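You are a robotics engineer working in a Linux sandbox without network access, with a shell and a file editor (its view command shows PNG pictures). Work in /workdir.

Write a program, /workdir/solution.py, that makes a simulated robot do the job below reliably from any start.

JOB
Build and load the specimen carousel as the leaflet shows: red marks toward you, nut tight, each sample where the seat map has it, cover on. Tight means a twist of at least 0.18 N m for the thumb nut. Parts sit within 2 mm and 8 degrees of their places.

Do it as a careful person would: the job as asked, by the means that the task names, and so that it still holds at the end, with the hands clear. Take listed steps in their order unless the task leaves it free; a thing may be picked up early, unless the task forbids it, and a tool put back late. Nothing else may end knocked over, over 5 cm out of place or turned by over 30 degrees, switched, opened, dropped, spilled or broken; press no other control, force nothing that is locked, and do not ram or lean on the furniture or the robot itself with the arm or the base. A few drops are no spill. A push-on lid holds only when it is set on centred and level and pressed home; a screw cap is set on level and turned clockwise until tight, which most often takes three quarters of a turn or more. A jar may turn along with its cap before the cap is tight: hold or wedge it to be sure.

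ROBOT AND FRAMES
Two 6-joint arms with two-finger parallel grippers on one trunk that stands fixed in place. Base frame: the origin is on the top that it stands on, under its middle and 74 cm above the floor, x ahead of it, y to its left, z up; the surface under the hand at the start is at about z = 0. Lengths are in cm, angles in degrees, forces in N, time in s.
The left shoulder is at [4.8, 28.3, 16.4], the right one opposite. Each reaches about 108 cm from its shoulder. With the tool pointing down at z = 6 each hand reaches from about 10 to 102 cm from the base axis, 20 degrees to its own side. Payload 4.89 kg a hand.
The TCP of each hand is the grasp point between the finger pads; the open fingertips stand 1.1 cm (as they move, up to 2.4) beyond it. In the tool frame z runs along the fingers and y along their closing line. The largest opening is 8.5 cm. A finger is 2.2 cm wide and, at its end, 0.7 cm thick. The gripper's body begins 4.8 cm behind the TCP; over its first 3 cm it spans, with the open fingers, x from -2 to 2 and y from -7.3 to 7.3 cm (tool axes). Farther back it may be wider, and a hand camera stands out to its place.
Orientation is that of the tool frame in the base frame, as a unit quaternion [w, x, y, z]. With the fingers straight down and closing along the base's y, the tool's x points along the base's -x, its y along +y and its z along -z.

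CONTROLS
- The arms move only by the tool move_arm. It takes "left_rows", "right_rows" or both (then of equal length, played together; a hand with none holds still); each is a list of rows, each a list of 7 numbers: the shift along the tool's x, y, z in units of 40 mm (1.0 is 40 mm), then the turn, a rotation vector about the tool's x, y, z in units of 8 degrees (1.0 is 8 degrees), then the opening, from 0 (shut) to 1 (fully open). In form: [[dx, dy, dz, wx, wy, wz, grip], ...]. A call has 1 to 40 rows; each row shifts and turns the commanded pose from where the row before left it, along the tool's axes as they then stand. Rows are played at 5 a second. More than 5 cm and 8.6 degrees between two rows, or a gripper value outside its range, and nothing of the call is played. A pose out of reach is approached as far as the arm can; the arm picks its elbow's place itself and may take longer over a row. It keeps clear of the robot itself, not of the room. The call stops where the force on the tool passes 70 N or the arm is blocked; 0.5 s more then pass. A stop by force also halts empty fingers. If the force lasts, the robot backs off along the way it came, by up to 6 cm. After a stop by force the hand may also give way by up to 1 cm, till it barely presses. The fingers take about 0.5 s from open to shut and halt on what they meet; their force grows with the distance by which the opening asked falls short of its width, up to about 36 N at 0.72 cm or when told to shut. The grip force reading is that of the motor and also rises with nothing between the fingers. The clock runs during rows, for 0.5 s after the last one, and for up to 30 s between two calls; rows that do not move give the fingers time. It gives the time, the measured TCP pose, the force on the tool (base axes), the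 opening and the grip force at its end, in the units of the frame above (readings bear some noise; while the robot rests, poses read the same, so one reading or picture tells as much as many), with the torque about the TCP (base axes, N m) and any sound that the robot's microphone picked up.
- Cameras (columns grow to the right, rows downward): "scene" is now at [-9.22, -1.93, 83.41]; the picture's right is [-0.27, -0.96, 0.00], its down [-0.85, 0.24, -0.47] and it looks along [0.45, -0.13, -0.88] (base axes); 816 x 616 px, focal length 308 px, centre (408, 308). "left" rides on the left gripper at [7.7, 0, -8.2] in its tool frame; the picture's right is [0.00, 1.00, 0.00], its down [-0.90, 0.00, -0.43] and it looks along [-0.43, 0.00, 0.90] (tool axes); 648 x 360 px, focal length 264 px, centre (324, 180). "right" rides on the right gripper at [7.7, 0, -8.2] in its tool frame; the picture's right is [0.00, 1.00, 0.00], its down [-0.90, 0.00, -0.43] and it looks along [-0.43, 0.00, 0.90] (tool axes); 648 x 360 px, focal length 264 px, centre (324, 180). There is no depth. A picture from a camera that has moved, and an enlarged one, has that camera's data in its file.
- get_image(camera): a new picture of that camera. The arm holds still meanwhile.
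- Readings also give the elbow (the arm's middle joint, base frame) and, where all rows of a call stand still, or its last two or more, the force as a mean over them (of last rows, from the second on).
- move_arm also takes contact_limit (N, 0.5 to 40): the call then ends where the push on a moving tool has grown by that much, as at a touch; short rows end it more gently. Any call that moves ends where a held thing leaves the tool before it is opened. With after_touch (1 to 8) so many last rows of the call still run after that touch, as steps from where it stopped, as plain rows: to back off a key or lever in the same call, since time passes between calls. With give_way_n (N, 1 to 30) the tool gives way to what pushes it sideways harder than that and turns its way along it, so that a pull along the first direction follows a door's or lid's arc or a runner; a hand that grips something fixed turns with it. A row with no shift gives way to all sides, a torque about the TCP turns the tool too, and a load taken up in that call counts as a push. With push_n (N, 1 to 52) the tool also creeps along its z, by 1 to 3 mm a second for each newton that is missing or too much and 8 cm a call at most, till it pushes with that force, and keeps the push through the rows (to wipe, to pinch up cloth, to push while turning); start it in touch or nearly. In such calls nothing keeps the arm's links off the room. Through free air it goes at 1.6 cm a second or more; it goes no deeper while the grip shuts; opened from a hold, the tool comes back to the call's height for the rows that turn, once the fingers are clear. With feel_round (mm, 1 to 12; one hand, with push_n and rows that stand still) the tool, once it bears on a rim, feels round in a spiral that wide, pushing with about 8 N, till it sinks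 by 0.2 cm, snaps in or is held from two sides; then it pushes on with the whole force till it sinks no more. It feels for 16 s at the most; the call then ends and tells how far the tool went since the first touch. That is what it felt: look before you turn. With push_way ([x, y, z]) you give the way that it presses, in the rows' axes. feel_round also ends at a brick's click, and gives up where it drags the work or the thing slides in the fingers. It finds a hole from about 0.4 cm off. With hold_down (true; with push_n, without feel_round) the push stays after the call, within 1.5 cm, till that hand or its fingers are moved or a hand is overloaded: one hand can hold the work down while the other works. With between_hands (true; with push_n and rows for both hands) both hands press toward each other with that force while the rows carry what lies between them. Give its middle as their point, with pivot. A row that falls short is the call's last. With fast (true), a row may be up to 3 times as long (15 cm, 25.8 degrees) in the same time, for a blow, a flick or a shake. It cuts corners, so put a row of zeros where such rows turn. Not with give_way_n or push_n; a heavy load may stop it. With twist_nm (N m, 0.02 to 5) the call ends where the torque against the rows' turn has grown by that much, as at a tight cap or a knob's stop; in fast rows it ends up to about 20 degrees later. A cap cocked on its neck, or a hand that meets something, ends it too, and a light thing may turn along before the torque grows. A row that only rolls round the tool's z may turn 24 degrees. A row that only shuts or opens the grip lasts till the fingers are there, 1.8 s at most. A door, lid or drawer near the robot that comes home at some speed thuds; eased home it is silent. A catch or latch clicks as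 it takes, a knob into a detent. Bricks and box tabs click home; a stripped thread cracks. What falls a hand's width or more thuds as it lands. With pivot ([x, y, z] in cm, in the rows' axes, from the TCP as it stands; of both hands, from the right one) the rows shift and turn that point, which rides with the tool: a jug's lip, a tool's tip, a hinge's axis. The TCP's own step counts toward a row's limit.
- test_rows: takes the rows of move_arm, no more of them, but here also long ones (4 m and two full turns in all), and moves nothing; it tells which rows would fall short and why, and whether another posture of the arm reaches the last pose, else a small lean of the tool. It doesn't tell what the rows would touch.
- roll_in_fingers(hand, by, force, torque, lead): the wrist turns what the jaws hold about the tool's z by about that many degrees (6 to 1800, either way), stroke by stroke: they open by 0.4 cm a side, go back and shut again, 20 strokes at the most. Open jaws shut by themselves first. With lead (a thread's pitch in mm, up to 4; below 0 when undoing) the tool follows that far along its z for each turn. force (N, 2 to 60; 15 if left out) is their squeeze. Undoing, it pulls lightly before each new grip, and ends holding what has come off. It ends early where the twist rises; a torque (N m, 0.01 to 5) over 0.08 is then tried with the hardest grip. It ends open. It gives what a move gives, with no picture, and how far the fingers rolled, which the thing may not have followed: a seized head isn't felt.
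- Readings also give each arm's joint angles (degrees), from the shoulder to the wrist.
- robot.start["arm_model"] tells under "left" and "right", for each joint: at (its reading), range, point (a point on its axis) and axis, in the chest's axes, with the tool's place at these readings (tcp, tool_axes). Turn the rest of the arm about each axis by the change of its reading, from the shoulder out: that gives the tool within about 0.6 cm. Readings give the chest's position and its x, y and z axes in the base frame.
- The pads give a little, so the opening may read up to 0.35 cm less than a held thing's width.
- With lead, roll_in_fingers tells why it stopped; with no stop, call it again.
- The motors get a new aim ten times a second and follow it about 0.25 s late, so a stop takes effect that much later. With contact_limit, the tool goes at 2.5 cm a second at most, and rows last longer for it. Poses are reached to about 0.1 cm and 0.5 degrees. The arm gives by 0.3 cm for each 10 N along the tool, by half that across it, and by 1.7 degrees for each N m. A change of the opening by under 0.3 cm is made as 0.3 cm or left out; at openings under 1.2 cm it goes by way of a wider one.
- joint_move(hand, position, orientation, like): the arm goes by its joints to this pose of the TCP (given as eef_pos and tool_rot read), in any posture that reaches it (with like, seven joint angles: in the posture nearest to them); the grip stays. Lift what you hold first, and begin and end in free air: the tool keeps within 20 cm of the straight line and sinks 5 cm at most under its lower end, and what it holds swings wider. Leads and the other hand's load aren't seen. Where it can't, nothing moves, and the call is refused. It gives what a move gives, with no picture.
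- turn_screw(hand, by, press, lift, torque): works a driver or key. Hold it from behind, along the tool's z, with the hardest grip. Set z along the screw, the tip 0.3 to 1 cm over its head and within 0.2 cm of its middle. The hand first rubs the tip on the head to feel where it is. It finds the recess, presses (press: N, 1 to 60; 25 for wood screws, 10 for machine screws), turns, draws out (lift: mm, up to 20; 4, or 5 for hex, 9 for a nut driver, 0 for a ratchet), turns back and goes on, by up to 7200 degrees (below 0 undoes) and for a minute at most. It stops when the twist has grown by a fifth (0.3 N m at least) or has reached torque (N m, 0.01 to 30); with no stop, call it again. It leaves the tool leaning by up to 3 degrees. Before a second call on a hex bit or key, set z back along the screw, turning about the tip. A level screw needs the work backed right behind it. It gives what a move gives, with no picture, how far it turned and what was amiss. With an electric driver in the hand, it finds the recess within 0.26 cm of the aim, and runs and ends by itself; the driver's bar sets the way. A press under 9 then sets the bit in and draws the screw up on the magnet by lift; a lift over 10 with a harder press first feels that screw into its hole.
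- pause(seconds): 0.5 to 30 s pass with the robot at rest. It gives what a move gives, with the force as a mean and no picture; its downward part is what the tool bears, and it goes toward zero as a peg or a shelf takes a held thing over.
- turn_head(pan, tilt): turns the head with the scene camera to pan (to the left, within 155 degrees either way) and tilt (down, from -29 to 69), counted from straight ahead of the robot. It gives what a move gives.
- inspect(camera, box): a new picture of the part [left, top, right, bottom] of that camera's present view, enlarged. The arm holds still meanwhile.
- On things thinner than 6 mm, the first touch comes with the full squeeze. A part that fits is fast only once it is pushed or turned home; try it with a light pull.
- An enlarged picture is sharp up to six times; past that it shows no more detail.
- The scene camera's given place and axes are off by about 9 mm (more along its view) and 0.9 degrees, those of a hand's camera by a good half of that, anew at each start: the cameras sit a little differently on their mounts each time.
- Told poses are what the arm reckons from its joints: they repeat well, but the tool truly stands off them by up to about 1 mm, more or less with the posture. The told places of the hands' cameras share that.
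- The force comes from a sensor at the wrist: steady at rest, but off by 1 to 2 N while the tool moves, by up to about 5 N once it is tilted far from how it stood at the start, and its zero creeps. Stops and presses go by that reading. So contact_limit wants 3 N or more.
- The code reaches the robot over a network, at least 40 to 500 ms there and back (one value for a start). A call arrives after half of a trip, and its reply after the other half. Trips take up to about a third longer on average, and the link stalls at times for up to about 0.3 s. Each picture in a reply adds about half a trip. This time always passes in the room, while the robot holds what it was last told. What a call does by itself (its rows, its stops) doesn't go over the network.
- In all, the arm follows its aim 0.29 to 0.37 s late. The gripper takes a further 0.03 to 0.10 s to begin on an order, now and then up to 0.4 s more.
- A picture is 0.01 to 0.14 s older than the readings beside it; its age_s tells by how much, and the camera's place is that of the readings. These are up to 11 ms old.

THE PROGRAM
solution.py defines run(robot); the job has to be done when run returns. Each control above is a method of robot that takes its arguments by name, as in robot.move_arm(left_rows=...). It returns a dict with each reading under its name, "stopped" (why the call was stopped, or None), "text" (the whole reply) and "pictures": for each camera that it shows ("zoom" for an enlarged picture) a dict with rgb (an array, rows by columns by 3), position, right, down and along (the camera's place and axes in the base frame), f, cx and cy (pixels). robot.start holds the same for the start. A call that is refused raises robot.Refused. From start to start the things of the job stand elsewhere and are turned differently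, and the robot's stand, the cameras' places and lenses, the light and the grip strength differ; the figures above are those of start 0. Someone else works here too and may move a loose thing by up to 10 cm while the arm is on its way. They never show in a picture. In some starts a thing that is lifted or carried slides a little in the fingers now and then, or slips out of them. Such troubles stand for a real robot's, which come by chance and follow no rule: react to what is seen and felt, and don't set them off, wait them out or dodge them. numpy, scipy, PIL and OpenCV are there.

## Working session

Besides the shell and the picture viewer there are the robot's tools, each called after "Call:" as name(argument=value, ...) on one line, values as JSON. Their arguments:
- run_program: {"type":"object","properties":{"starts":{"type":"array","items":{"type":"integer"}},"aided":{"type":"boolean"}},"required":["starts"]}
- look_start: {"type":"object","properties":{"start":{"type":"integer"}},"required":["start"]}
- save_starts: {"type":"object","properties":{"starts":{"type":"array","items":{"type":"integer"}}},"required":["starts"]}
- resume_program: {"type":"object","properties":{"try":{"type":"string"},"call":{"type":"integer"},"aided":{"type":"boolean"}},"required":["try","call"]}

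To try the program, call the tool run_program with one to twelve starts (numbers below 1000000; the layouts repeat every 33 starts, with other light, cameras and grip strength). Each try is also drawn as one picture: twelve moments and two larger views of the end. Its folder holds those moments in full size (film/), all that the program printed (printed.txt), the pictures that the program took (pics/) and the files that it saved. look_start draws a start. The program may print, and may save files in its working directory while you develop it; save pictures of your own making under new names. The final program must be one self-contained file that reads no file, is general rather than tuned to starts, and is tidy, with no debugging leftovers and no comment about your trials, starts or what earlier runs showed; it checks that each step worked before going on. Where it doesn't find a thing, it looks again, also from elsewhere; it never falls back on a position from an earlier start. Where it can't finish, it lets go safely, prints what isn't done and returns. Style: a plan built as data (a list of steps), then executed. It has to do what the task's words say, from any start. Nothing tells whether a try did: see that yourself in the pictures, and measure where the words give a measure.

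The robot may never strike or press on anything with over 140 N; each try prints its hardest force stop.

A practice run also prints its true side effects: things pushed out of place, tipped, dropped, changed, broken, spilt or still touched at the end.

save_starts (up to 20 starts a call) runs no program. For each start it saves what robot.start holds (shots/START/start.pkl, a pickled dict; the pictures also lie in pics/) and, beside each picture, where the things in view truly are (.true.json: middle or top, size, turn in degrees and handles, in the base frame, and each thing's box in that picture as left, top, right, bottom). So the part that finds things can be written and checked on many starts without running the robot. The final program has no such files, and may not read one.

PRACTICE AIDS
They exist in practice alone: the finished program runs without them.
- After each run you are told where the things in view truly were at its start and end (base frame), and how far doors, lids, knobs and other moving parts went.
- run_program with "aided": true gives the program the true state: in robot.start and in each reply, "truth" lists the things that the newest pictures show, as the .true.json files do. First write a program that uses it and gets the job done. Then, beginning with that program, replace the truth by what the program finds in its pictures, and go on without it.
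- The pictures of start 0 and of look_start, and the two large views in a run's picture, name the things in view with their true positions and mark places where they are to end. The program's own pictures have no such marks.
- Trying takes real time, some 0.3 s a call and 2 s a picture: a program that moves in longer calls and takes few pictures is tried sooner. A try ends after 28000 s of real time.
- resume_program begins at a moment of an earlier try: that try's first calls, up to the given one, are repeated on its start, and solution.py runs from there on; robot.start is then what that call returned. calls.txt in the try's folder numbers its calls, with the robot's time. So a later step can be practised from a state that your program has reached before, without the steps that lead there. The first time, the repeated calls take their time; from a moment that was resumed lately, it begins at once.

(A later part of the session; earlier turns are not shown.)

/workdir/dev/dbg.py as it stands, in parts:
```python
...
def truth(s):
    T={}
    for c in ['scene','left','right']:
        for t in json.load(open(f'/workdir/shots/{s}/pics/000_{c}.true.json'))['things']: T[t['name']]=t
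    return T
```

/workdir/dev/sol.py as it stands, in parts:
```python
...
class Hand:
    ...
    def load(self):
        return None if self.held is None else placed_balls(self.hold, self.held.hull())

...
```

```bash
cd /workdir; cat src/55_cell.py src/60_grips.py; cat dev/build.py dev/dbg.py dev/aid.py dev/exp1.py
```

```text
# ---------------------------------------------------------------- both arms among the things

PARKS = [np.array([pan, lift, elbow, lift + elbow, 90, roll], float) for lift, elbow in ((-20, 100), (-5, 35))
         for pan in (15, -10, -35, -70, -105, -135, -160) for roll in (0, 90)]


class Cell:
    """The two hands, and what is known of the table."""

    def __init__(self, robot):
        self.hands = [Hand(robot, "right"), Hand(robot, "left")]
        self.fixed = [TABLE, *MAST, *BOUNDS]
        self.where = {}

    def other(self, hand):
        return self.hands[hand is self.hands[0]]

    def solids(self, without=()):
        return self.fixed + [solid for kind, pose in self.where.items() if kind not in without
                             for solid in kind.solids(pose)]

    def space(self, hand, opening, without=(), load=None, parked=False):
        """With parked, only the other arm's foot counts, since the rest of it can make way."""
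        other = self.other(hand).balls()
        return Space(hand.side, opening, self.solids(without), other[:4] if parked else other, load)

    def parks(self, hand, poses, opening):
        """Postures of the other arm that leave room for the hand at these poses, the nearest first."""
        other, needed = self.other(hand), self.space(hand, opening).arm_balls(poses)
        found = []
        for joints in PARKS:
            pose, *links = arm_at(other.side, joints)
            room = ball_gap(np.vstack([*links, placed_balls(pose, hand_balls(other.width))]), needed)
            if room > 3.5:
                effort = np.abs(joints - other.joints) @ [1, 1, 1, 0, 0, 0.3]
                found.append((effort + 40 * max(0.0, 7 - room), pose))
        return [pose for _, pose in sorted(found, key=lambda entry: entry[0])]

    def drive(self, hand, goal):
        """Takes the first clear route that the arm can follow; False if there is none."""
        space = self.space(hand, max(hand.opening, hand.width), load=hand.load())
        for path in islice(space.routes(hand.pose, goal), 6):
            if not path or hand.can_follow(path):
                if not hand.follow(path):
                    raise Trouble(f"the {hand.side} arm was stopped on its way")
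                return True
        return False

    def make_way(self, hand, poses):
        other = self.other(hand)
        if ball_gap(other.balls(), self.space(hand, hand.opening).arm_balls(poses)) < 6:
            any(self.drive(other, pose) for pose in self.parks(hand, poses, hand.opening)[:5])

    def travel(self, hand, goal, ahead=()):
        """Brings the tool to the goal, with the other arm clear of the way and of the poses ahead."""
        space = self.space(hand, max(hand.opening, hand.width), load=hand.load(), parked=True)
        path = next(space.routes(hand.pose, goal), None)
        if path is not None:
            self.make_way(hand, [hand.pose, *path, *ahead])
        if path is None or not self.drive(hand, goal):
            raise Trouble(f"no clear way for the {hand.side} arm")
# ---------------------------------------------------------------- choosing a grip

# For each part: the level that the fingertips stay above, and its widths by the hand's turn.
HOLDS = {SHUTTLE: (0.1, {0: 5.4, 180: 5.4, 90: 4.6, 270: 4.6}),
         **{kind: (floor, dict.fromkeys(range(0, 360, 15), width)) for kind, floor, width in (
             (SLEEVE, 0.0, 2.14), (TURRET, PLATE_TOP, 2.42), (NUT, 0.0, 2.6), (COVER, COVER_TOP, 2.14))}}
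DISC_LEVEL = (PIN_TOP + DISC_TOP) / 2
SPARE_TO_PICK, SPARE_TO_LET_GO = 1.2, 0.6


@dataclass(eq=False)
class Grip:
    tool: np.ndarray    # the tool's pose in the part's frame
    width: float


def grip_at(point, rotation, width, deeper=0.0, aside=0.0):
    tips = np.asarray(point, float) + rotation @ [aside, 0, deeper]
    return Grip(pose_of(tips - finger_length(width) * rotation[:, 2], rotation), width)


def grips(kind, pose, pitch):
    """The grips that lean by pitch from the part's axis, about the fingers' closing line."""
    if kind.is_sample:
        uphill = heading(pose[2, :2])
        return [grip_at(UP * DISC_LEVEL, tool_down(uphill + yaw, pitch), 2 * DISC_RADIUS, 0.13,
                        float(np.clip(pitch / 30, -0.5, 0.5))) for yaw in range(0, 360, 15)]
    floor, widths = HOLDS[kind]
    level = floor + 0.22 + math.sin(math.radians(abs(pitch)))
    return [grip_at(UP * level, tool_down(yaw, pitch), width) for yaw, width in widths.items()]


def backed(pose, by):
    return pose @ pose_of([0, 0, -by])


def lean_of(tool):
    return 180 - tilt_of(tool)
import glob,sys
def source(): return '\n\n'.join(open(f).read().rstrip()+'\n' for f in sorted(glob.glob('/workdir/src/*.py')))
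if __name__=='__main__':
    s=source(); open('/workdir/dev/sol.py','w').write(s)
    if len(sys.argv)>1: open('/workdir/solution.py','w').write(s)
import sys,json,glob,pickle
sys.path.insert(0,'/workdir/dev')
import build; open('/workdir/dev/sol.py','w').write(build.source())
from sol import *
np.set_printoptions(suppress=True,precision=3,linewidth=170)
def loadpic(f):
    f=f[:-4] if f.endswith('.png') else f
    d=json.load(open(f+'.json')); d['rgb']=cv2.imread(f+'.png')[...,::-1]; return d
def overlay(view,items,crop=None,zoom=1,flip=False):
    im=cv2.resize(view.rgb.astype(np.uint8)[...,::-1],None,fx=zoom,fy=zoom,interpolation=cv2.INTER_CUBIC)
    for shape,pose in items:
        P,T=view.visible_edges(shape,pose)
        for u in (view.project(P)+0.5)*zoom-0.5: cv2.circle(im,tuple(int(round(a*16)) for a in u),8*(1 if zoom<2 else 2),(0,255,0),-1,cv2.LINE_AA,4)
    if crop is not None:
        P,w,h=crop; u=(view.project(P)*zoom); im=cv2.getRectSubPix(im,(w,h),tuple(map(float,u)))
    return im
def label(im,t):
    im=im.copy(); cv2.putText(im,t,(3,13),0,0.42,(0,0,0),3); cv2.putText(im,t,(3,13),0,0.42,(255,255,0),1); return im
def mont(ims,cols,out='/tmp/m0.png'):
    H=max(i.shape[0] for i in ims); W=max(i.shape[1] for i in ims)
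    M=np.zeros((-(-len(ims)//cols)*H,cols*W,3),np.uint8)
    for k,im in enumerate(ims): M[k//cols*H:k//cols*H+im.shape[0],k%cols*W:k%cols*W+im.shape[1]]=im
    cv2.imwrite(out,M)
def truth(s):
    T={}
    for c in ['scene','left','right']:
        for t in json.load(open(f'/workdir/shots/{s}/pics/000_{c}.true.json'))['things']: T[t['name']]=t
    return T
"""helpers for aided experiments (run inside the sim)"""
import sys; sys.path.insert(0,'/workdir/dev')
from sol import *
import json,pickle,time
np.set_printoptions(suppress=True,precision=3,linewidth=170)
NAMES={'stage':SHUTTLE,'height':SLEEVE,'stub':TURRET,'thumb':NUT,'dust':COVER,'beam':SAMPLES[0],**{k.name:k for k in SAMPLES[1:]}}
def truth_poses(things):
    out={}
    for t in things:
        k=NAMES.get(t['name'].split()[0])
        if k: out[k]=upright([*t['centre'][:2],t['foot_top_z'][0]],t['yaw']+90)
    return out
def board(t):
    wide=t['size'][0]; p=upright([*t['centre'][:2],0],t['yaw']+90)
    foot=p@pose_of([-t['size'][1]/2,0,0])
    return [Solid(foot@pose_of((0,0,0),turn([0,1,0],29))@pose_of([3,0,15]),[3,wide/2,15.3]),Solid.standing(p@pose_of([7,0,0]),0,20,(4,wide/2))]
def savev(view,name,items=(),extra=None):
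    im=view.rgb.astype(np.uint8)[...,::-1].copy(); cv2.imwrite(name+'.png',im)
    pickle.dump(dict(told=view.told,mount=view.mount,f=view.f,centre=view.centre,blockers=view.blockers,extra=extra),open(name+'.pkl','wb'))
    if items:
        for shape,pose in items:
            P,T=view.visible_edges(shape,pose)
            for u in view.project(P): cv2.circle(im,tuple(int(round(a*16)) for a in u),12,(0,255,0),-1,cv2.LINE_AA,4)
        cv2.imwrite(name+'_o.png',im)
def loadv(name):
    name=name[:-4] if name[-4:] in('.png','.pkl') else name
    d=pickle.load(open(name+'.pkl','rb'))
    v=View(dict(rgb=cv2.imread(name+'.png')[...,::-1],right=d['told'][:3,0],down=d['told'][:3,1],along=d['told'][:3,2],position=d['told'][:3,3],f=d['f'],cx=d['centre'][0]+.5,cy=d['centre'][1]+.5),d['mount'],d['blockers'])
    v.extra=d['extra']; return v
def show(p): return f"{p[:3,3]} yaw {yaw_of(p):.1f} tilt {tilt_of(p):.1f}"
import sys; sys.path.insert(0,'/workdir/dev')
from aid import *
def setup(robot):
    C=Cell(robot); mounts=pickle.load(open('/workdir/dev/dims.pkl','rb'))[1]
    NOM=pose_of([7.7,0,-8.185],Rotation.from_matrix(np.array([[0,1,0],[-.9027,0,-.4302],[-.4302,0,.9027]]).T).as_matrix())
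    for h in C.hands: h.mount=mounts[h.side]; h.camera=NOM
    C.where=truth_poses(robot.start['truth']); C.where[STAND]=upright([25.45,-4.5,0]); C.where[RACK]=upright([26.5,17,0])
    C.fixed+=board(dict(centre=[57.4,-14.5],size=[42,19.2],yaw=-90))+board(dict(centre=[57.4,24.4],size=[24,16.4],yaw=-93))
    return C
def meas(h,name,kind,guess,reach=.4):
    v=h.look_at(place(guess,kind.hull()[:,:3]),.5)
    sw=(0.01,0.01,30 if kind.period else .01)
    p=fit([v],kind.shape,guess,reach,swing=sw); q=fit([v],kind.shape,p,.06,shift=(1,1,.3),swing=sw); r=fit([v],kind.shape,p,.06,shift=(1,1,.3),swing=(5,5,sw[2]))
    savev(v,name,[(kind.shape,q)],dict(tool=h.pose,pose=p))
    print('  ',name,show(q),'dz %.2f'%(q[2,3]-p[2,3]),'ag %.2f'%agreement([v],kind.shape,q),'intool',(inverse(h.pose)@q)[:3,3],'tilt %.1f'%tilt_of(r))
    return q
def st(h,n): print('  ',n,h.pose[:3,3],'F',h.force,'w',h.width,(h.stopped or '')[:15])
def do(robot,C,h,kind,yaw,tip,width,target,entry,off,pyaw=None,offsets=(),feel=None):
    W=C.where; g=pose_of(UP*(tip+finger_length(width)),tool_down(yaw)); n=kind.name.split()[0]
    while True:
        h.opening=width+1.2; h.held=None
        C.travel(h,lifted(W[kind]@g,max(5,kind.height-tip+1)),[W[kind]@g])
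        T=truth_poses(robot.get_image(camera=h.side)['truth'])
        if kind in T and gap(T[kind][:3,3],W[kind][:3,3])>.3: W[kind]=T[kind]; print('moved',show(T[kind])); continue
        p=meas(h,n+'_pick',kind,W[kind]); W.pop(kind)
        h.move(p@g); h.set_opening(0); st(h,'shut'); h.held=kind; h.hold=inverse(h.pose)@p
        h.move(lifted(h.pose,2))
        seat=kind.seat if pyaw is None else kind.seat@upright([0,0,0],pyaw-yaw)
        above=lifted(W[STAND]@seat@inverse(h.hold),entry+1.2)
        try: C.travel(h,above@pose_of([-off,0,0]),[above]); break
        except Trouble as e: print(e,h.stopped); W[kind]=p
    h.hold=inverse(h.pose)@meas(h,n+'_hold',kind,h.pose@h.hold,.2)
    tp=meas(h,n+'_target',target,W[target],.3)
    seat=tp@inverse(target.seat if target.seat is not None else np.eye(4))@seat
    goal=seat@inverse(h.hold)
    if off: h.move(lifted(goal,entry+1.2))
    for o in [*offsets,*([feel] if feel else [(0,0)])]:
        G=goal@pose_of([*o,0])
        h.move(lifted(G,entry+.6)); h.move(lifted(G,entry+.25)); m0=(inverse(goal)@h.pose)[:3,3]
        h.move(lifted(G,-.3),shift=.3,contact_limit=10); print('   try',o,m0[:2],'->',(inverse(goal)@h.pose)[:3,3],h.force,(h.stopped or '')[:15])
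        if o in offsets: h.move(lifted(h.pose,entry+.6-(h.pose[2,3]-goal[2,3])))
    if feel:
        r=h.send([[0,0,0,0,0,0,0]]*2,push_n=15,feel_round=4); print(r['text'][:330].replace('\n','|'),r['text'][-250:]); print('   felt',(inverse(goal)@h.pose)[:3,3],h.force)
    meas(h,n+'_in',kind,h.pose@h.hold,.2)
    W[kind]=seat
def release(C,h,kind,width):
    h.set_opening(width+.7); h.held=None; h.move(lifted(h.pose,3)); C.where[kind]=meas(h,kind.name.split()[0]+'_done',kind,C.where[kind],.2)
```

View /workdir/start0/pics/000_scene.png

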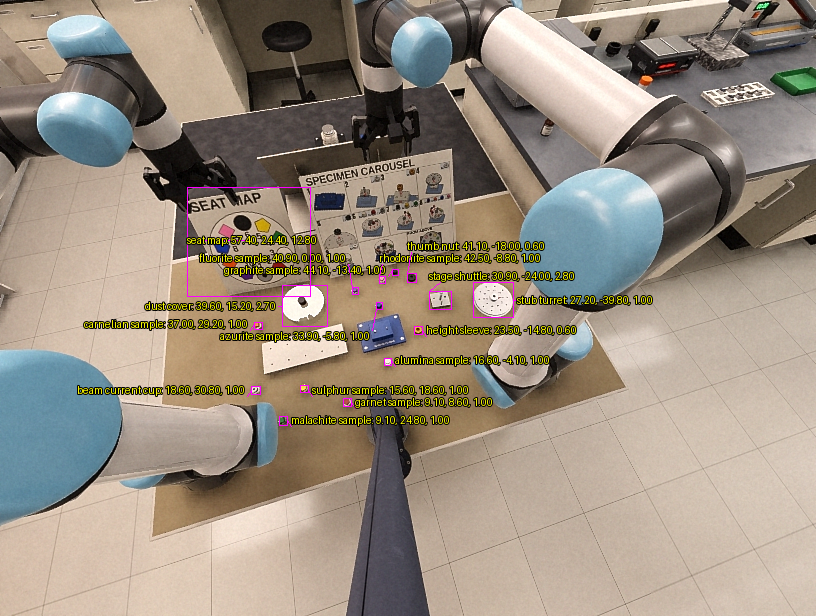

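```bash
cd /workdir; ls runs; ls runs/007_start0 | head -50; ls runs/007_start0/pics | head -80; ls runs/018_start0 | head -80; ls shots/0 shots/0/pics; cat shots/0/pics/000_right.true.json | head -c 1500
```

```text
002_start1
004_start0
005_start0
006_start0
007_start0
008_start0
009_start0
010_start0
011_start0
012_start0
013_start0
013_start9
014_start0
015_start0
016_start0
017_start0
018_start0
alumina_right_0.json
alumina_right_0.png
alumina_right_1.json
alumina_right_1.png
alumina_right_2.json
alumina_right_2.png
alumina_right_3.json
alumina_right_3.png
alumina_right_4.json
alumina_right_4.png
alumina_right_5.json
alumina_right_5.png
alumina_right_6.json
alumina_right_6.png
azurite_right_0.json
azurite_right_0.png
azurite_right_1.json
azurite_right_1.png
azurite_right_2.json
azurite_right_2.png
azurite_right_3.json
azurite_right_3.png
azurite_right_4.json
azurite_right_4.png
azurite_right_5.json
azurite_right_5.png
azurite_right_6.json
azurite_right_6.png
beam_left_0.json
beam_left_0.png
beam_left_1.json
beam_left_1.png
beam_left_2.json
beam_left_2.png
block_left_0.json
block_left_0.png
block_left_1.json
block_left_1.png
block_left_2.json
block_left_2.png
block_left_3.json
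block_left_3.png
calls.txt
dust_left_0.json
dust_left_0.png
dust_left_1.json
dust_left_1.png
dust_left_2.json
dust_left_2.png
dust_left_3.json
000_left.json
000_left.png
000_right.json
000_right.png
000_scene.json
000_scene.png
003_zoom.json
003_zoom.png
004_zoom.json
004_zoom.png
005_zoom.json
005_zoom.png
006_zoom.json
006_zoom.png
009_zoom.json
009_zoom.png
010_zoom.json
010_zoom.png
011_zoom.json
011_zoom.png
012_zoom.json
012_zoom.png
014_zoom.json
014_zoom.png
015_zoom.json
015_zoom.png
016_zoom.json
016_zoom.png
017_zoom.json
017_zoom.png
020_zoom.json
020_zoom.png
021_zoom.json
021_zoom.png
022_zoom.json
022_zoom.png
023_zoom.json
023_zoom.png
025_zoom.json
025_zoom.png
026_zoom.json
026_zoom.png
027_zoom.json
027_zoom.png
028_zoom.json
028_zoom.png
030_zoom.json
030_zoom.png
031_zoom.json
031_zoom.png
032_zoom.json
032_zoom.png
033_zoom.json
033_zoom.png
035_zoom.json
035_zoom.png
036_zoom.json
036_zoom.png
037_zoom.json
037_zoom.png
038_zoom.json
038_zoom.png
042_zoom.json
042_zoom.png
043_zoom.json
043_zoom.png
045_zoom.json
045_zoom.png
046_zoom.json
046_zoom.png
049_zoom.json
049_zoom.png
050_zoom.json
050_zoom.png
052_zoom.json
052_zoom.png
053_zoom.json
053_zoom.png
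057_zoom.json
057_zoom.png
alumina_done.pkl
alumina_done.png
alumina_done_o.png
alumina_hold.pkl
alumina_hold.png
alumina_hold_o.png
alumina_in.pkl
alumina_in.png
alumina_in_o.png
alumina_pick.pkl
alumina_pick.png
alumina_pick_o.png
alumina_target.pkl
alumina_target.png
alumina_target_o.png
azurite_done.pkl
azurite_done.png
azurite_done_o.png
azurite_hold.pkl
azurite_hold.png
azurite_hold_o.png
azurite_in.pkl
azurite_in.png
azurite_in_o.png
azurite_pick.pkl
azurite_pick.png
azurite_pick_o.png
azurite_target.pkl
azurite_target.png
azurite_target_o.png
calls.txt
cover_done.pkl
cover_done.png
cover_done_o.png
cover_hold.pkl
cover_hold.png
cover_hold_o.png
cover_in.pkl
cover_in.png
cover_in_o.png
cover_pick.pkl
cover_pick.png
cover_pick_o.png
cover_target.pkl
cover_target.png
cover_target_o.png
film
film.png
graphite_done.pkl
graphite_done.png
graphite_done_o.png
graphite_hold.pkl
graphite_hold.png
graphite_hold_o.png
graphite_in.pkl
graphite_in.png
graphite_in_o.png
graphite_pick.pkl
graphite_pick.png
graphite_pick_o.png
graphite_target.pkl
graphite_target.png
graphite_target_o.png
pics
printed.txt
pulled.pkl
pulled.png
pulled_o.png
rhodonite_done.pkl
rhodonite_done.png
rhodonite_done_o.png
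rhodonite_hold.pkl
rhodonite_hold.png
rhodonite_hold_o.png
rhodonite_in.pkl
rhodonite_in.png
rhodonite_in_o.png
rhodonite_pick.pkl
rhodonite_pick.png
rhodonite_pick_o.png
shots/0:
pics
start.pkl

shots/0/pics:
000_left.json
000_left.png
000_left.true.json
000_right.json
000_right.png
000_right.true.json
000_scene.json
000_scene.png
000_scene.true.json
{"time_s": 0.0, "things": [{"name": "stage shuttle", "centre": [30.9, -24.0, 2.8], "size": [5.4, 4.6, 5.5], "yaw": 84.0, "tilt": 0, "foot_top_z": [0.0, 5.5]}, {"name": "height sleeve", "centre": [23.5, -14.8, 0.6], "size": [2.2, 2.1, 1.2], "yaw": -154.0, "tilt": 0, "foot_top_z": [0.0, 1.2]}, {"name": "stub turret", "centre": [27.2, -39.8, 1.0], "size": [12.1, 12.1, 2.0], "yaw": -11.0, "tilt": 0, "foot_top_z": [0.0, 2.0]}, {"name": "beam current cup", "centre": [18.6, 30.8, 1.0], "size": [1.9, 1.9, 2.0], "yaw": 172.0, "tilt": 0, "foot_top_z": [0.0, 2.1]}, {"name": "garnet sample", "centre": [9.1, 8.6, 1.0], "size": [1.9, 1.9, 2.0], "yaw": 59.0, "tilt": 0, "foot_top_z": [0.0, 2.1]}, {"name": "alumina sample", "centre": [16.6, -4.1, 1.0], "size": [1.9, 1.9, 2.0], "yaw": 29.0, "tilt": 0, "foot_top_z": [0.0, 2.1]}, {"name": "malachite sample", "centre": [9.1, 24.8, 1.0], "size": [1.9, 1.9, 2.0], "yaw": 47.0, "tilt": 0, "foot_top_z": [0.0, 2.1]}, {"name": "sulphur sample", "centre": [15.6, 18.6, 1.0], "size": [1.9, 1.9, 2.0], "yaw": 151.0, "tilt": 0, "foot_top_z": [0.0, 2.1]}, {"name": "graphite sample", "centre": [44.1, -13.4, 1.0], "size": [1.9, 1.9, 2.0], "yaw": -17.0, "tilt": 0, "foot_top_z": [0.0, 2.1], "box": [331, 28, 345, 43]}, {"name": "rhodonite sample", "centre": [42.5, -8.8, 1.0], "size": [1.9, 1.9, 2.0], "yaw": -91.0, "tilt": 0, "foot_top_z": [0.0, 2.1], "box": [365, 14, 379, 30]}, {"name": "azurite sample", "centre":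 [33.9, -5.8, 1.0], "size": [1.9, 1.9, 2.0], "yaw": 
```

```bash
cd /workdir; cat dev/mont.py; python3 dev/mont.py /tmp/m0.png 4 0.5 0 $(for s in 1 2 3 4 5 6 7 8 9 10 11 12; do echo shots/$s/pics/000_scene.png; done); python3 dev/mont.py /tmp/m1.png 4 0.5 0 $(for s in 13 14 15 16 17 18 19 20 21 22 23 24; do echo shots/$s/pics/000_scene.png; done)
```

```text
#!/usr/bin/env python3
"""mont.py out cols scale flip files..."""
import sys,cv2,numpy as np
out,cols,scale,flip=sys.argv[1],int(sys.argv[2]),float(sys.argv[3]),int(sys.argv[4])
ims=[]
for f in sys.argv[5:]:
    im=cv2.imread(f)
    if im is None: print('missing',f); continue
    if flip: im=im[::-1,::-1].copy()
    im=cv2.resize(im,None,fx=scale,fy=scale,interpolation=cv2.INTER_AREA if scale<1 else cv2.INTER_CUBIC)
    cv2.putText(im,f.split('/')[-1][:-4],(3,12),0,0.4,(255,255,0),1); ims.append(im)
H=max(i.shape[0] for i in ims); W=max(i.shape[1] for i in ims)
rows=-(-len(ims)//cols); M=np.zeros((rows*H,cols*W,3),np.uint8)
for k,im in enumerate(ims): M[k//cols*H:k//cols*H+im.shape[0],k%cols*W:k%cols*W+im.shape[1]]=im
cv2.imwrite(out,M)
```

View /tmp/m0.png

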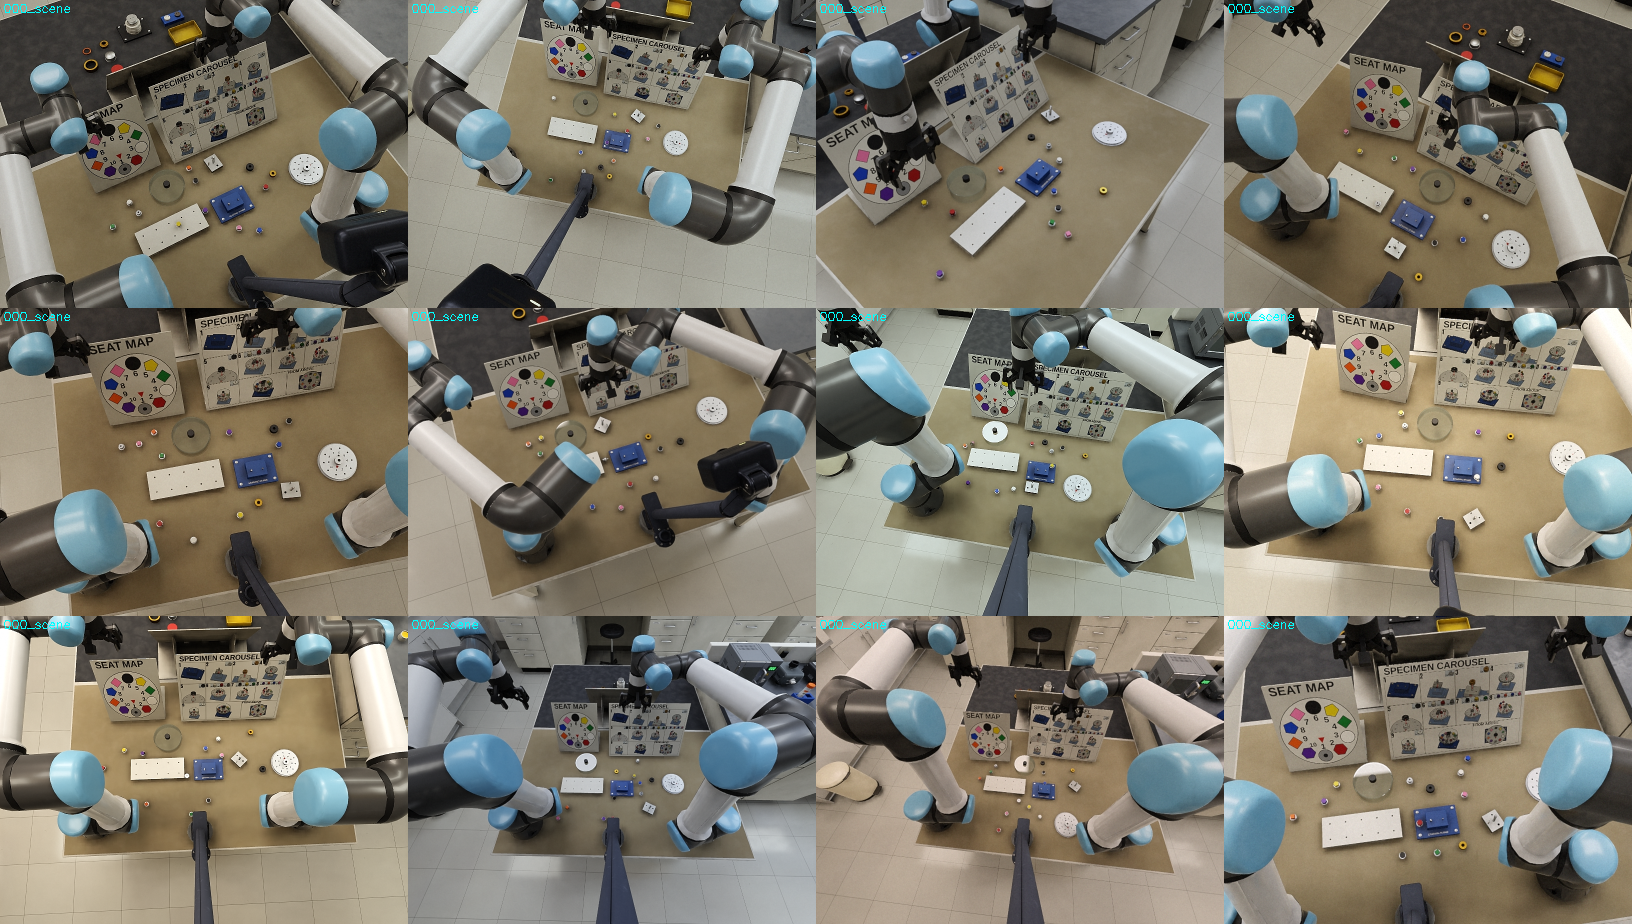

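View /tmp/m1.png

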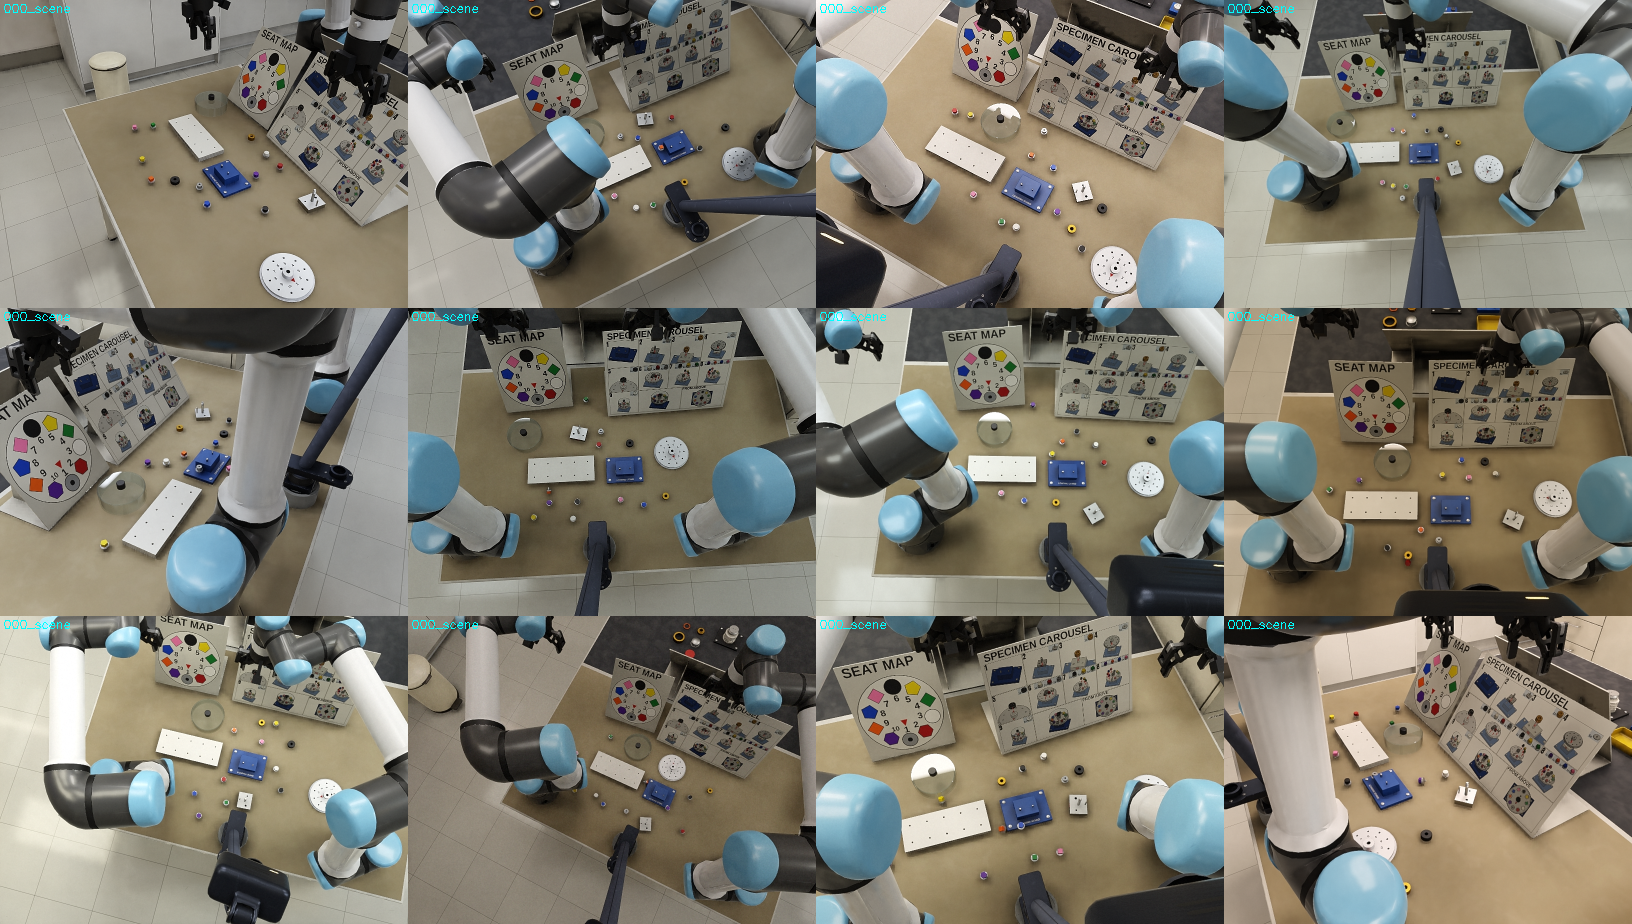

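```bash
cd /workdir; cat dev/m2.py; echo ------; cat dev/bundle.py; python3 - <<'E'
import pickle,numpy as np
np.set_printoptions(suppress=True,precision=3)
d=pickle.load(open('dev/dims.pkl','rb'))
print(d[0]); print(d[1])
E
```

```text
from bundle import *
D='/workdir/runs/007_start0/'
mounts=pickle.load(open('/tmp/mounts.pkl','rb'))
def views(n,ks=None):
    out=[]
    for f in sorted(glob.glob(D+n+'_*png')):
        if ks is not None and int(f[-5]) not in ks: continue
        key=f.split('_')[-2]; v=View(loadpic(f),mounts[key]); v.key=key; out.append(v)
    return out
def stand(p):
    s=Shape(0.2).prism(rectangle(p['bx'],p['by']),0,p['bh'],foot=False).prism(rectangle(p['kx'],p['ky']),p['bh'],p['kh'])
    for x in (-1,1):
        for y in (-1,1): s.ring(p['sr'],p['sz'],(x*p['sx'],y*p['sy']))
    s.barrel(p['r1'],p['kh'],p['ph']-p['c'],(p['px'],p['py']),foot=False).barrel(p['r2'],p['kh'],p['ph']-p['c'],(p['px'],-p['py']),foot=False)
    return s.ring(p['t1'],p['ph'],(p['px'],p['py'])).ring(p['t2'],p['ph'],(p['px'],-p['py']))
def shuttle(p):
    s=Shape(0.12).prism(rectangle(p['hx'],p['hy'],(p['ho'],0)),0,p['hh'],foot=False)
    s.ring(p['h1'],p['hh'],(p['hpx'],p['hpy'])).ring(p['h2'],p['hh'],(p['hpx'],-p['hpy']))
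    s.barrel(p['pr'],p['hh'],p['pt']-.15,foot=False,top=False).ring(p['ptr'],p['pt'])
    return s.barrel(p['ir'],p['hh'],p['it']-.15,(p['ix'],0),foot=False,top=False).ring(p['itr'],p['it'],(p['ix'],0))
def turret(p):
    s=Shape(0.2).barrel(p['fr'],0,p['fh'],foot=False).barrel(p['tr'],p['fh'],p['th']).barrel(p['ur'],p['th'],p['uh'])
    for a in circle(p['seat'],10): s.ring(p['seatr'],p['th'],a)
    return s.ring(p['uhole'],p['uh']).ring(p['ihole'],p['th'],(p['tix'],0))
def sleeve(p): return Shape(.08).barrel(p['slr'],0,p['slh'],foot=False).ring(p['slc'],p['slh'])
def nut(p): return Shape(.08).barrel(p['nr'],0,p['nh']-.1,foot=False,top=False).ring(p['ntr'],p['nh']).ring(p['nc'],p['nh'])
def sample(n,name):
    def make(p):
        s=Shape(.07).barrel(p['pin'],0,p['d0'],top=False).barrel(p['dr'],p['d0'],p['d1'])
        return s.prism(circle(p['c'+name],n),p['d1'],p['top']) if n else s.barrel(p['c'+name],p['d1'],p['top'])
    return make
def cover(p): return Shape(.15).barrel(p['kr'],p['ch'],p['kt']-.15).ring(p['ktr'],p['kt']).ring(p['cr'],p['ch']).ring(p['cr'],0)
def block(p):
    s=Shape(.3).prism(rectangle(p['wx'],p['wy']),0,p['wh'],foot=False)
    for x in (-1,1):
        for y in range(-2,3): s.ring(p['whr'],p['wh'],(x*p['whx'],y*p['why']))
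    return s
p=dict(bx=4.42,by=6.03,bh=1,kx=2.33,ky=2.97,kh=3.45,sr=.45,sz=1.2,sx=3.5,sy=5.2,r1=.3,r2=.2,ph=4.35,c=.12,px=-.6,py=1.7,t1=.18,t2=.08,
 hx=2.3,hy=2.7,ho=0,hh=1.5,h1=.34,h2=.24,hpx=-.6,hpy=1.7,pr=.4,pt=5.5,ptr=.3,ir=.2,it=3.8,ix=1.8,itr=.08,
 fr=6.05,fh=.2,tr=5.7,th=.8,ur=1.2,uh=2.0,seat=4.5,seatr=.2,uhole=.43,ihole=.25,tix=1.8,slr=1.08,slh=1.2,slc=.5,nr=1.28,nh=1.2,ntr=1.2,nc=.42,
 pin=.16,d0=.8,d1=1.15,dr=.95,top=2.05,kr=1,ch=3.8,kt=5.4,ktr=.85,cr=6,wx=4.4,wy=11.2,wh=1.6,whr=.2,whx=2.2,why=4.4)
T={n.split()[0]:t for n,t in truth(0).items()}
def tp(n,o=0): return upright(T[n]['centre'][:2]+[0],T[n]['yaw']+o)
items=[dict(name='stand',make=stand,views=views('stand_right',range(4))+views('stand_left') if 0 else [v for i,v in enumerate(views('stand')) if i<9],pose=upright([25.5,-4.5,0])),
 dict(name='shuttle',make=shuttle,views=views('stage'),pose=tp('stage',90)),dict(name='turret',make=turret,views=views('stub'),pose=tp('stub',90)),
 dict(name='sleeve',make=sleeve,views=views('height',range(3)),pose=tp('height')),dict(name='nut',make=nut,views=views('thumb'),pose=tp('thumb')),
 dict(name='cover',make=cover,views=views('dust'),pose=tp('dust')),dict(name='block',make=block,views=views('block'),pose=upright([26.5,17,0]))]
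for n,k,ks in [('azurite',5,range(4)),('alumina',0,range(4)),('graphite',0,None),('rhodonite',4,None),('fluorite',6,None),('sulphur',5,(0,1)),('beam',0,(0,1)),('garnet',6,(0,1))]:
    p['c'+n]=.82 if k else .72; items.append(dict(name=n,make=sample(k,n),views=views(n,ks),pose=tp(n,0 if k==6 else 90)))
for g in items[1:]: g['pose']=fit(g['views'],g['make'](p),g['pose'],0.2)
p.update(whx=2.3,why=4.5,seat=4.4,hh=1.4)
def finger(w,tip):
    def make(p):
        s=Shape(.1); z=tip+p['fz']
        for sg in (-1,1):
            y0=sg*(w/2+p['fy']); y1=sg*(w/2+p['ft']); ys=sg*(w/2+p['fs'])
            s.line([-p['fx'],y0,z-3.5],[-p['fx'],y0,z-.8]) if w>1 else 0
            s.line([-.5,y0,z],[.5,y0,z]) if w>3 else 0
            s.line([p['fcx'],y0,z-p['fcz']],[p['fcx'],y1,z-p['fcz']])
            s.line([p['fx'],y1,z-3.5],[p['fx'],y1,z-.8]).line([p['fx'],ys,z-3.5],[p['fx'],ys,z-.8]).line([p['fx'],ys,z-p['fl']],[p['fx'],y1,z-p['fl']])
        return s
    return make
p.update(fz=0,fy=0,ft=.75,fs=.13,fx=1.1,fcx=.85,fcz=.1,fl=3.75)
NOM=pose_of([7.7,0,-8.185],np.array([[0,1,0],[-.9027,0,-.4302],[-.4302,0,.9027]]).T)
FI=[]
for g,w,tip in [('g100',8.53,1.12),('g70',6.01,1.88),('g50',4.2,2.24),('g35',3.0,2.36),('g25',2.12,2.42),('closed',0,2.42)]:
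    v=View(loadpic('/workdir/runs/006_start0/'+g),mounts['right']); v.key='right'
    FI.append(dict(name=g,make=finger(w,tip),views=[v],pose=v.told@inverse(NOM),free=[1e-7]*6,w=.5))
p=bundle(p,items+FI,mounts,0.15,n=14,fixed='whx why wh pt uh kt fx fcx'.split())
mont([overlay(g['views'][0],[(g['make'](p),g['pose'])],(place(g['pose'],[0,0,0]),900,380),3 if g['name']!='closed' else 1) for g in FI[::2]+FI[-1:]],2,'/tmp/m1.png')

pickle.dump((p,mounts),open('/tmp/dims.pkl','wb'))
ims=[overlay(g['views'][k],[(g['make'](p),g['pose'])]) for g in items[1:7] for k in [1]]
ims+=[overlay(g['views'][-1 if g['name'] in('azurite','alumina') else 1],[(g['make'](p),g['pose'])],(g['pose'][:3,3]+UP,648,360),2) for g in items[7:13]]
mont(ims,3)
------
from dbg import *
def bundle(p,items,mounts,reach=0.3,fixed=(),free_mount=True,n=16,fine=0.02,quiet=False):
    """items: list of dict(name,make,views,pose,free(6 sigmas)); view.key names its mount; view.rel -> pose is in tool frame"""
    names=[k for k in p if k not in fixed]; p=dict(p); N=len(names); keys=list(mounts); M=N+6*len(keys)+6*len(items)
    class Rec(dict):
        def __getitem__(s,k): s.used.add(k); return dict.__getitem__(s,k)
    for it in range(n):
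        span=max(fine,reach*0.75**it); A=np.zeros((M,M)); b=np.zeros(M)
        for gi,g in enumerate(items):
            q=Rec(p); q.used=set(); sh=g['make'](q); pose=g['pose']
            sd={k:g['make']({**p,nm:p[nm]+1e-5}) for k,nm in enumerate(names) if nm in q.used}
            for v in g['views']:
                v.mount=mounts[v.key]
                eye=place(inverse(pose),v.eye); P,T=sh.edges(eye)
                Pw,Tw=place(pose,P),T@pose[:3,:3].T; ok=~sh.hides(P,eye)&v.shows(Pw)
                if ok.sum()<5: continue
                px=max(2,span*v.scale(pose[:3,3])); nr,off,st=v.match(Pw[ok],Tw[ok],px); sp=px/2.5
                w=np.sqrt(st)/(1+(off/(1.3*sp))**2)/sp*g.get('w',1); S=v.slopes(Pw[ok],nr)*w[:,None]; J=np.zeros((ok.sum(),M))
                for k,s2 in sd.items():
                    P2=s2.edges(eye)[0]
                    if P2.shape==P.shape: J[:,k]=np.sum(S*(((P2-P)/1e-5)[ok]@pose[:3,:3].T),1)
                o=N+6*len(keys)+6*gi; J[:,o:o+3]=S; J[:,o+3:o+6]=np.cross(Pw[ok]-pose[:3,3],S); ax=v.pose[:3,:3]
                o=N+6*keys.index(v.key); J[:,o:o+6]=-np.c_[S@ax,np.cross(Pw[ok]-v.eye,S)@ax]
                A+=J.T@J; b+=J.T@(off*w)
        pr=np.r_[[0.05]*N,([.5]*3+[.01]*3 if free_mount else [1e-7]*6)*len(keys),np.ravel([g.get('free',[1,1,1e-7,1e-7,1e-7,.1]) for g in items])]
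        d=np.linalg.solve(A+np.diag(1/pr**2),b)
        for k,nm in enumerate(names): p[nm]+=d[k]
        for k,key in enumerate(keys):
            e=d[N+6*k:N+6*k+6]; mounts[key]=mounts[key]@pose_of(e[:3],turn(np.degrees(e[3:])))
        for gi,g in enumerate(items):
            o=N+6*len(keys)+6*gi; e=d[o:o+6]; g['pose']=pose_of(g['pose'][:3,3]+e[:3],turn(np.degrees(e[3:]))@g['pose'][:3,:3])
    if quiet: return p
    print(' '.join(f'{k}={x:.3f}' for k,x in p.items() if k in names))
    for k,m in mounts.items(): print(k,m[:3,3],turn_vector(m[:3,:3]))
    for g in items: print(' ',g['name'],g['pose'][:3,3],round(yaw_of(g['pose']),2),round(tilt_of(g['pose']),1),[round(agreement([v],g['make'](p),g['pose']),2) for v in g['views']])
    return p
{'bx': np.float64(4.403958652166834), 'by': np.float64(6.086301703027612), 'bh': np.float64(1.0612727383071496), 'kx': np.float64(2.3381151207880264), 'ky': np.float64(2.932420822552687), 'kh': np.float64(3.5290413151114133), 'sr': np.float64(0.4405763028834827), 'sz': np.float64(1.3015908956847284), 'sx': np.float64(3.498458922126545), 'sy': np.float64(5.157232329022193), 'r1': np.float64(0.26788140451287995), 'r2': np.float64(0.13718008486920275), 'ph': np.float64(4.376473031291581), 'c': np.float64(0.0744545075463122), 'px': np.float64(-0.5782383925983257), 'py': np.float64(1.7033905310947977), 't1': np.float64(0.2243661639238091), 't2': np.float64(0.08662353393537922), 'hx': np.float64(2.310957820430321), 'hy': np.float64(2.707472813698134), 'ho': np.float64(-0.011466338550939557), 'hh': np.float64(1.4332852983132085), 'h1': np.float64(0.3444737027485391), 'h2': np.float64(0.24115975155567906), 'hpx': np.float64(-0.6188210216561975), 'hpy': np.float64(1.6970782252681038), 'pr': np.float64(0.3964411305832611), 'pt': 5.5, 'ptr':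 np.float64(0.2976189809442183), 'ir': np.float64(0.19437407495684586), 'it': np.float64(3.7316709024940704), 'ix': np.float64(1.853165007302585), 'itr': np.float64(0.07359232603676873), 'fr': np.float64(6.03603844452056), 'fh': np.float64(0.17486264636589485), 'tr': np.float64(5.710540362195653), 'th': np.float64(0.7265363987468478), 'ur': np.float64(1.214083128643716), 'uh': 2.0, 'seat': np.float64(4.314381398828258), 'seatr': np.float64(0.16730526623300535), 'uhole': np.float64(0.423915260363527), 'ihole': np.float64(0.3017754027963081), 'tix': np.float64(1.7587845980887018), 'slr': np.float64(1.0716532164829422), 'slh': np.float64(1.22258345147415), 'slc': np.float64(0.51455896972109), 'nr': np.float64(1.3358029181112725), 'nh': np.float64(1.2454061048716576), 'ntr': np.float64(1.2216841113928214), 'nc': np.float64(0.46224608537188255), 'pin': np.float64(0.16045341041003347), 'd0': np.float64(0.8254954264935055), 'd1': np.float64(1.195203651545966), 'dr': np.float64(0.9526258502233943), 'top': np.float64(2.0685402812006184), 'kr': np.float64(1.0745149985009175), 'ch': np.float64(3.8029458110799546), 'kt': 5.4, 'ktr': np.float64(0.9355935669971827), 'cr': np.float64(6.014768459880017), 'wx': np.float64(4.433502365025062), 'wy': np.float64(11.266839071326268), 'wh': 1.6, 'whr': np.float64(0.17643494004290478), 'whx': 2.3, 'why': 4.5, 'cazurite': np.float64(0.8122356387168287), 'calumina': np.float64(0.7471462051947053), 'cgraphite': np.float64(0.7319511677695293), 'crhodonite': np.float64(0.8200070507188304), 'cfluorite': np.float64(0.816195564576681), 'csulphur': np.float64(0.8231283998720194), 'cbeam': np.float64(0.7392091265393759), 'cgarnet': np.float64(0.8395772259076354), 'fz': np.float64(0.012914148119520213), 'fy': np.float64(0.020361588492062002), 'ft': np.float64(0.6761488835036156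), 'fs': np.float64(0.15484747870268994), 'fx': 1.1, 'fcx': 0.85, 'fcz': np.float64(-0.028001067476470465), 'fl': np.float64(3.7637728239531523)}
{'right': array([[ 1.   ,  0.01 , -0.004,  0.268],
       [-0.01 ,  1.   , -0.004,  0.254],
       [ 0.004,  0.004,  1.   ,  0.349],
       [ 0.   ,  0.   ,  0.   ,  1.   ]]), 'left': array([[ 1.   ,  0.007, -0.003, -0.242],
       [-0.007,  1.   , -0.007, -0.113],
       [ 0.003,  0.007,  1.   ,  0.093],
       [ 0.   ,  0.   ,  0.   ,  1.   ]])}
```

```bash
cd /workdir; python3 - <<'E'
import sys; sys.path.insert(0,'dev')
from dbg import *
for s in range(33):
    T=truth(s); st=pickle.load(open(f'shots/{s}/start.pkl','rb'))
    o=[f"{n[:9]} {t['centre']} sz{t['size']} yaw{t['yaw']}" for n,t in T.items() if not any(k in n for k in ['sample','cup','shuttle','sleeve','turret','nut','cover'])]
    print(s,np.round(st['left_eef_pos']),np.round(st['right_eef_pos']),' | '.join(o))
E
```

```text
0 [50. 25. 34.] [ 54. -15.  35.] seat map [57.4, 24.4, 12.8] sz[24.0, 16.4, 25.7] yaw-93.0
1 [50. 26. 32.] [ 59. -20.  35.] leaflet [57.4, -19.5, 13.3] sz[42.0, 19.3, 26.5] yaw-90.0
2 [56.  5. 35.] [ 51. -36.  36.] seat map [58.5, 17.7, 12.8] sz[24.0, 16.4, 25.7] yaw-89.0
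3 [60. 21. 32.] [ 66. -30.  29.] leaflet [45.1, 16.5, 13.3] sz[42.0, 19.3, 26.5] yaw92.0
4 [54. 58. 31.] [47.  1. 25.] leaflet [78.6, 5.5, 13.3] sz[42.0, 19.3, 26.5] yaw90.0 | seat map [55.6, 33.2, 12.8] sz[24.0, 16.4, 25.7] yaw-76.0
5 [55. 36. 28.] [ 54. -16.  27.] leaflet [57.4, -19.5, 13.3] sz[42.0, 19.3, 26.5] yaw-90.0
6 [47. 51. 31.] [38.  6. 32.] leaflet [56.2, -11.7, 13.3] sz[42.0, 19.3, 26.5] yaw-89.0 | seat map [58.5, 27.8, 12.8] sz[24.0, 16.4, 25.7] yaw-91.0
7 [45. 61. 36.] [47.  7. 26.] seat map [58.0, 21.3, 12.8] sz[24.0, 16.4, 25.7] yaw-93.0 | leaflet [56.0, -15.0, 13.3] sz[42.0, 19.3, 26.5] yaw-91.0
8 [49. 44. 30.] [55. -9. 27.] leaflet [57.7, -13.9, 13.3] sz[42.0, 19.3, 26.5] yaw-90.0 | seat map [57.0, 27.7, 12.8] sz[24.0, 16.4, 25.7] yaw-98.0
9 [61. 30. 34.] [ 55. -29.  32.] seat map [57.0, 25.6, 12.8] sz[24.0, 16.4, 25.7] yaw-89.0
10 [50. 44. 33.] [55. -9. 27.] leaflet [78.6, -4.5, 13.3] sz[42.0, 19.3, 26.5] yaw90.0 | seat map [57.4, 21.5, 12.8] sz[24.0, 16.4, 25.7] yaw-90.0
11 [64. 34. 33.] [ 54. -15.  26.] leaflet [57.4, -19.5, 13.3] sz[42.0, 19.3, 26.5] yaw-90.0
12 [56.  4. 36.] [ 55. -48.  32.] seat map [55.9, 21.0, 12.8] sz[24.0, 16.4, 25.7] yaw-90.0
13 [57. 23. 31.] [ 65. -28.  27.] leaflet [43.5, 14.7, 13.3] sz[42.0, 19.3, 26.5] yaw88.0
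14 [55. 42. 26.] [47. -0. 26.] seat map [53.2, 20.1, 12.8] sz[24.0, 16.4, 25.7] yaw-89.0 | leaflet [73.6, -9.5, 13.3] sz[42.0, 19.3, 26.5] yaw90.0
15 [54. 28. 26.] [ 54. -14.  28.] seat map [57.7, 34.5, 12.8] sz[24.0, 16.4, 25.7] yaw-90.0
16 [54. 49. 26.] [47.  6. 27.] leaflet [52.2, -12.6, 13.3] sz[42.0, 19.3, 26.5] yaw-89.0
17 [51. 23. 32.] [ 54. -17.  34.] seat map [56.8, 26.4, 12.8] sz[24.0, 16.4, 25.7] yaw-87.0 | leaflet [78.6, 0.5, 13.3] sz[42.0, 19.3, 26.5] yaw90.0 | stub stor [26.5, 22.0, 0.8] sz[22.4, 8.8, 1.6] yaw-90.0
18 [59. 23. 29.] [ 53. -17.  33.] seat map [58.1, 20.1, 12.8] sz[24.0, 16.4, 25.7] yaw-87.0
19 [52. 58. 25.] [56. -2. 30.] leaflet [78.6, -4.5, 13.3] sz[42.0, 19.3, 26.5] yaw90.0 | seat map [57.6, 22.5, 12.8] sz[24.0, 16.4, 25.7] yaw-83.0
20 [60. 28. 33.] [ 53. -17.  26.] leaflet [51.8, -18.5, 13.3] sz[42.0, 19.3, 26.5] yaw-88.0
21 [45. 40. 34.] [47.  5. 30.] leaflet [57.4, -9.5, 13.3] sz[42.0, 19.3, 26.5] yaw-90.0 | seat map [56.3, 28.8, 12.8] sz[24.0, 16.4, 25.7] yaw-90.0
22 [51. 56. 33.] [56. -7. 35.] leaflet [78.6, -4.5, 13.3] sz[42.0, 19.3, 26.5] yaw90.0 | seat map [57.1, 21.3, 12.8] sz[24.0, 16.4, 25.7] yaw-85.0
23 [56.  5. 31.] [ 40. -46.  29.] seat map [58.7, 21.6, 12.8] sz[24.0, 16.4, 25.7] yaw-90.0 | leaflet [55.2, -22.3, 13.3] sz[42.0, 19.3, 26.5] yaw-84.0
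24 [57. 24. 25.] [ 53. -17.  35.] seat map [58.0, 21.4, 12.8] sz[24.0, 16.4, 25.7] yaw-89.0 | leaflet [57.4, -14.5, 13.3] sz[42.0, 19.3, 26.5] yaw-90.0
25 [50. 26. 35.] [ 61. -19.  25.] leaflet [73.6, -9.5, 13.3] sz[42.0, 19.3, 26.5] yaw90.0
26 [55. 26. 34.] [ 57. -26.  34.] leaflet [56.1, -20.6, 13.3] sz[42.0, 19.3, 26.5] yaw-90.0 | seat map [58.1, 21.1, 12.8] sz[24.0, 16.4, 25.7] yaw-93.0
27 [64. 44. 33.] [ 54. -16.  35.] leaflet [57.4, -14.5, 13.3] sz[42.0, 19.3, 26.5] yaw-90.0
28 [54. 15. 31.] [ 50. -26.  27.] leaflet [52.4, -19.5, 13.3] sz[42.0, 19.3, 26.5] yaw-90.0
29 [49. 28. 34.] [ 52. -21.  25.] leaflet [52.4, -19.5, 13.3] sz[42.0, 19.3, 26.5] yaw-90.0
30 [55. 13. 32.] [ 65. -29.  31.] seat map [52.3, 20.2, 12.8] sz[24.0, 16.4, 25.7] yaw-92.0
31 [48. 53. 35.] [47.  1. 30.] seat map [56.4, 17.3, 12.8] sz[24.0, 16.4, 25.7] yaw-91.0 | leaflet [54.4, -18.4, 13.3] sz[42.0, 19.3, 26.5] yaw-89.0
32 [49. 26. 36.] [ 55. -12.  34.] leaflet [57.3, -15.7, 13.3] sz[42.0, 19.3, 26.5] yaw-89.0
```

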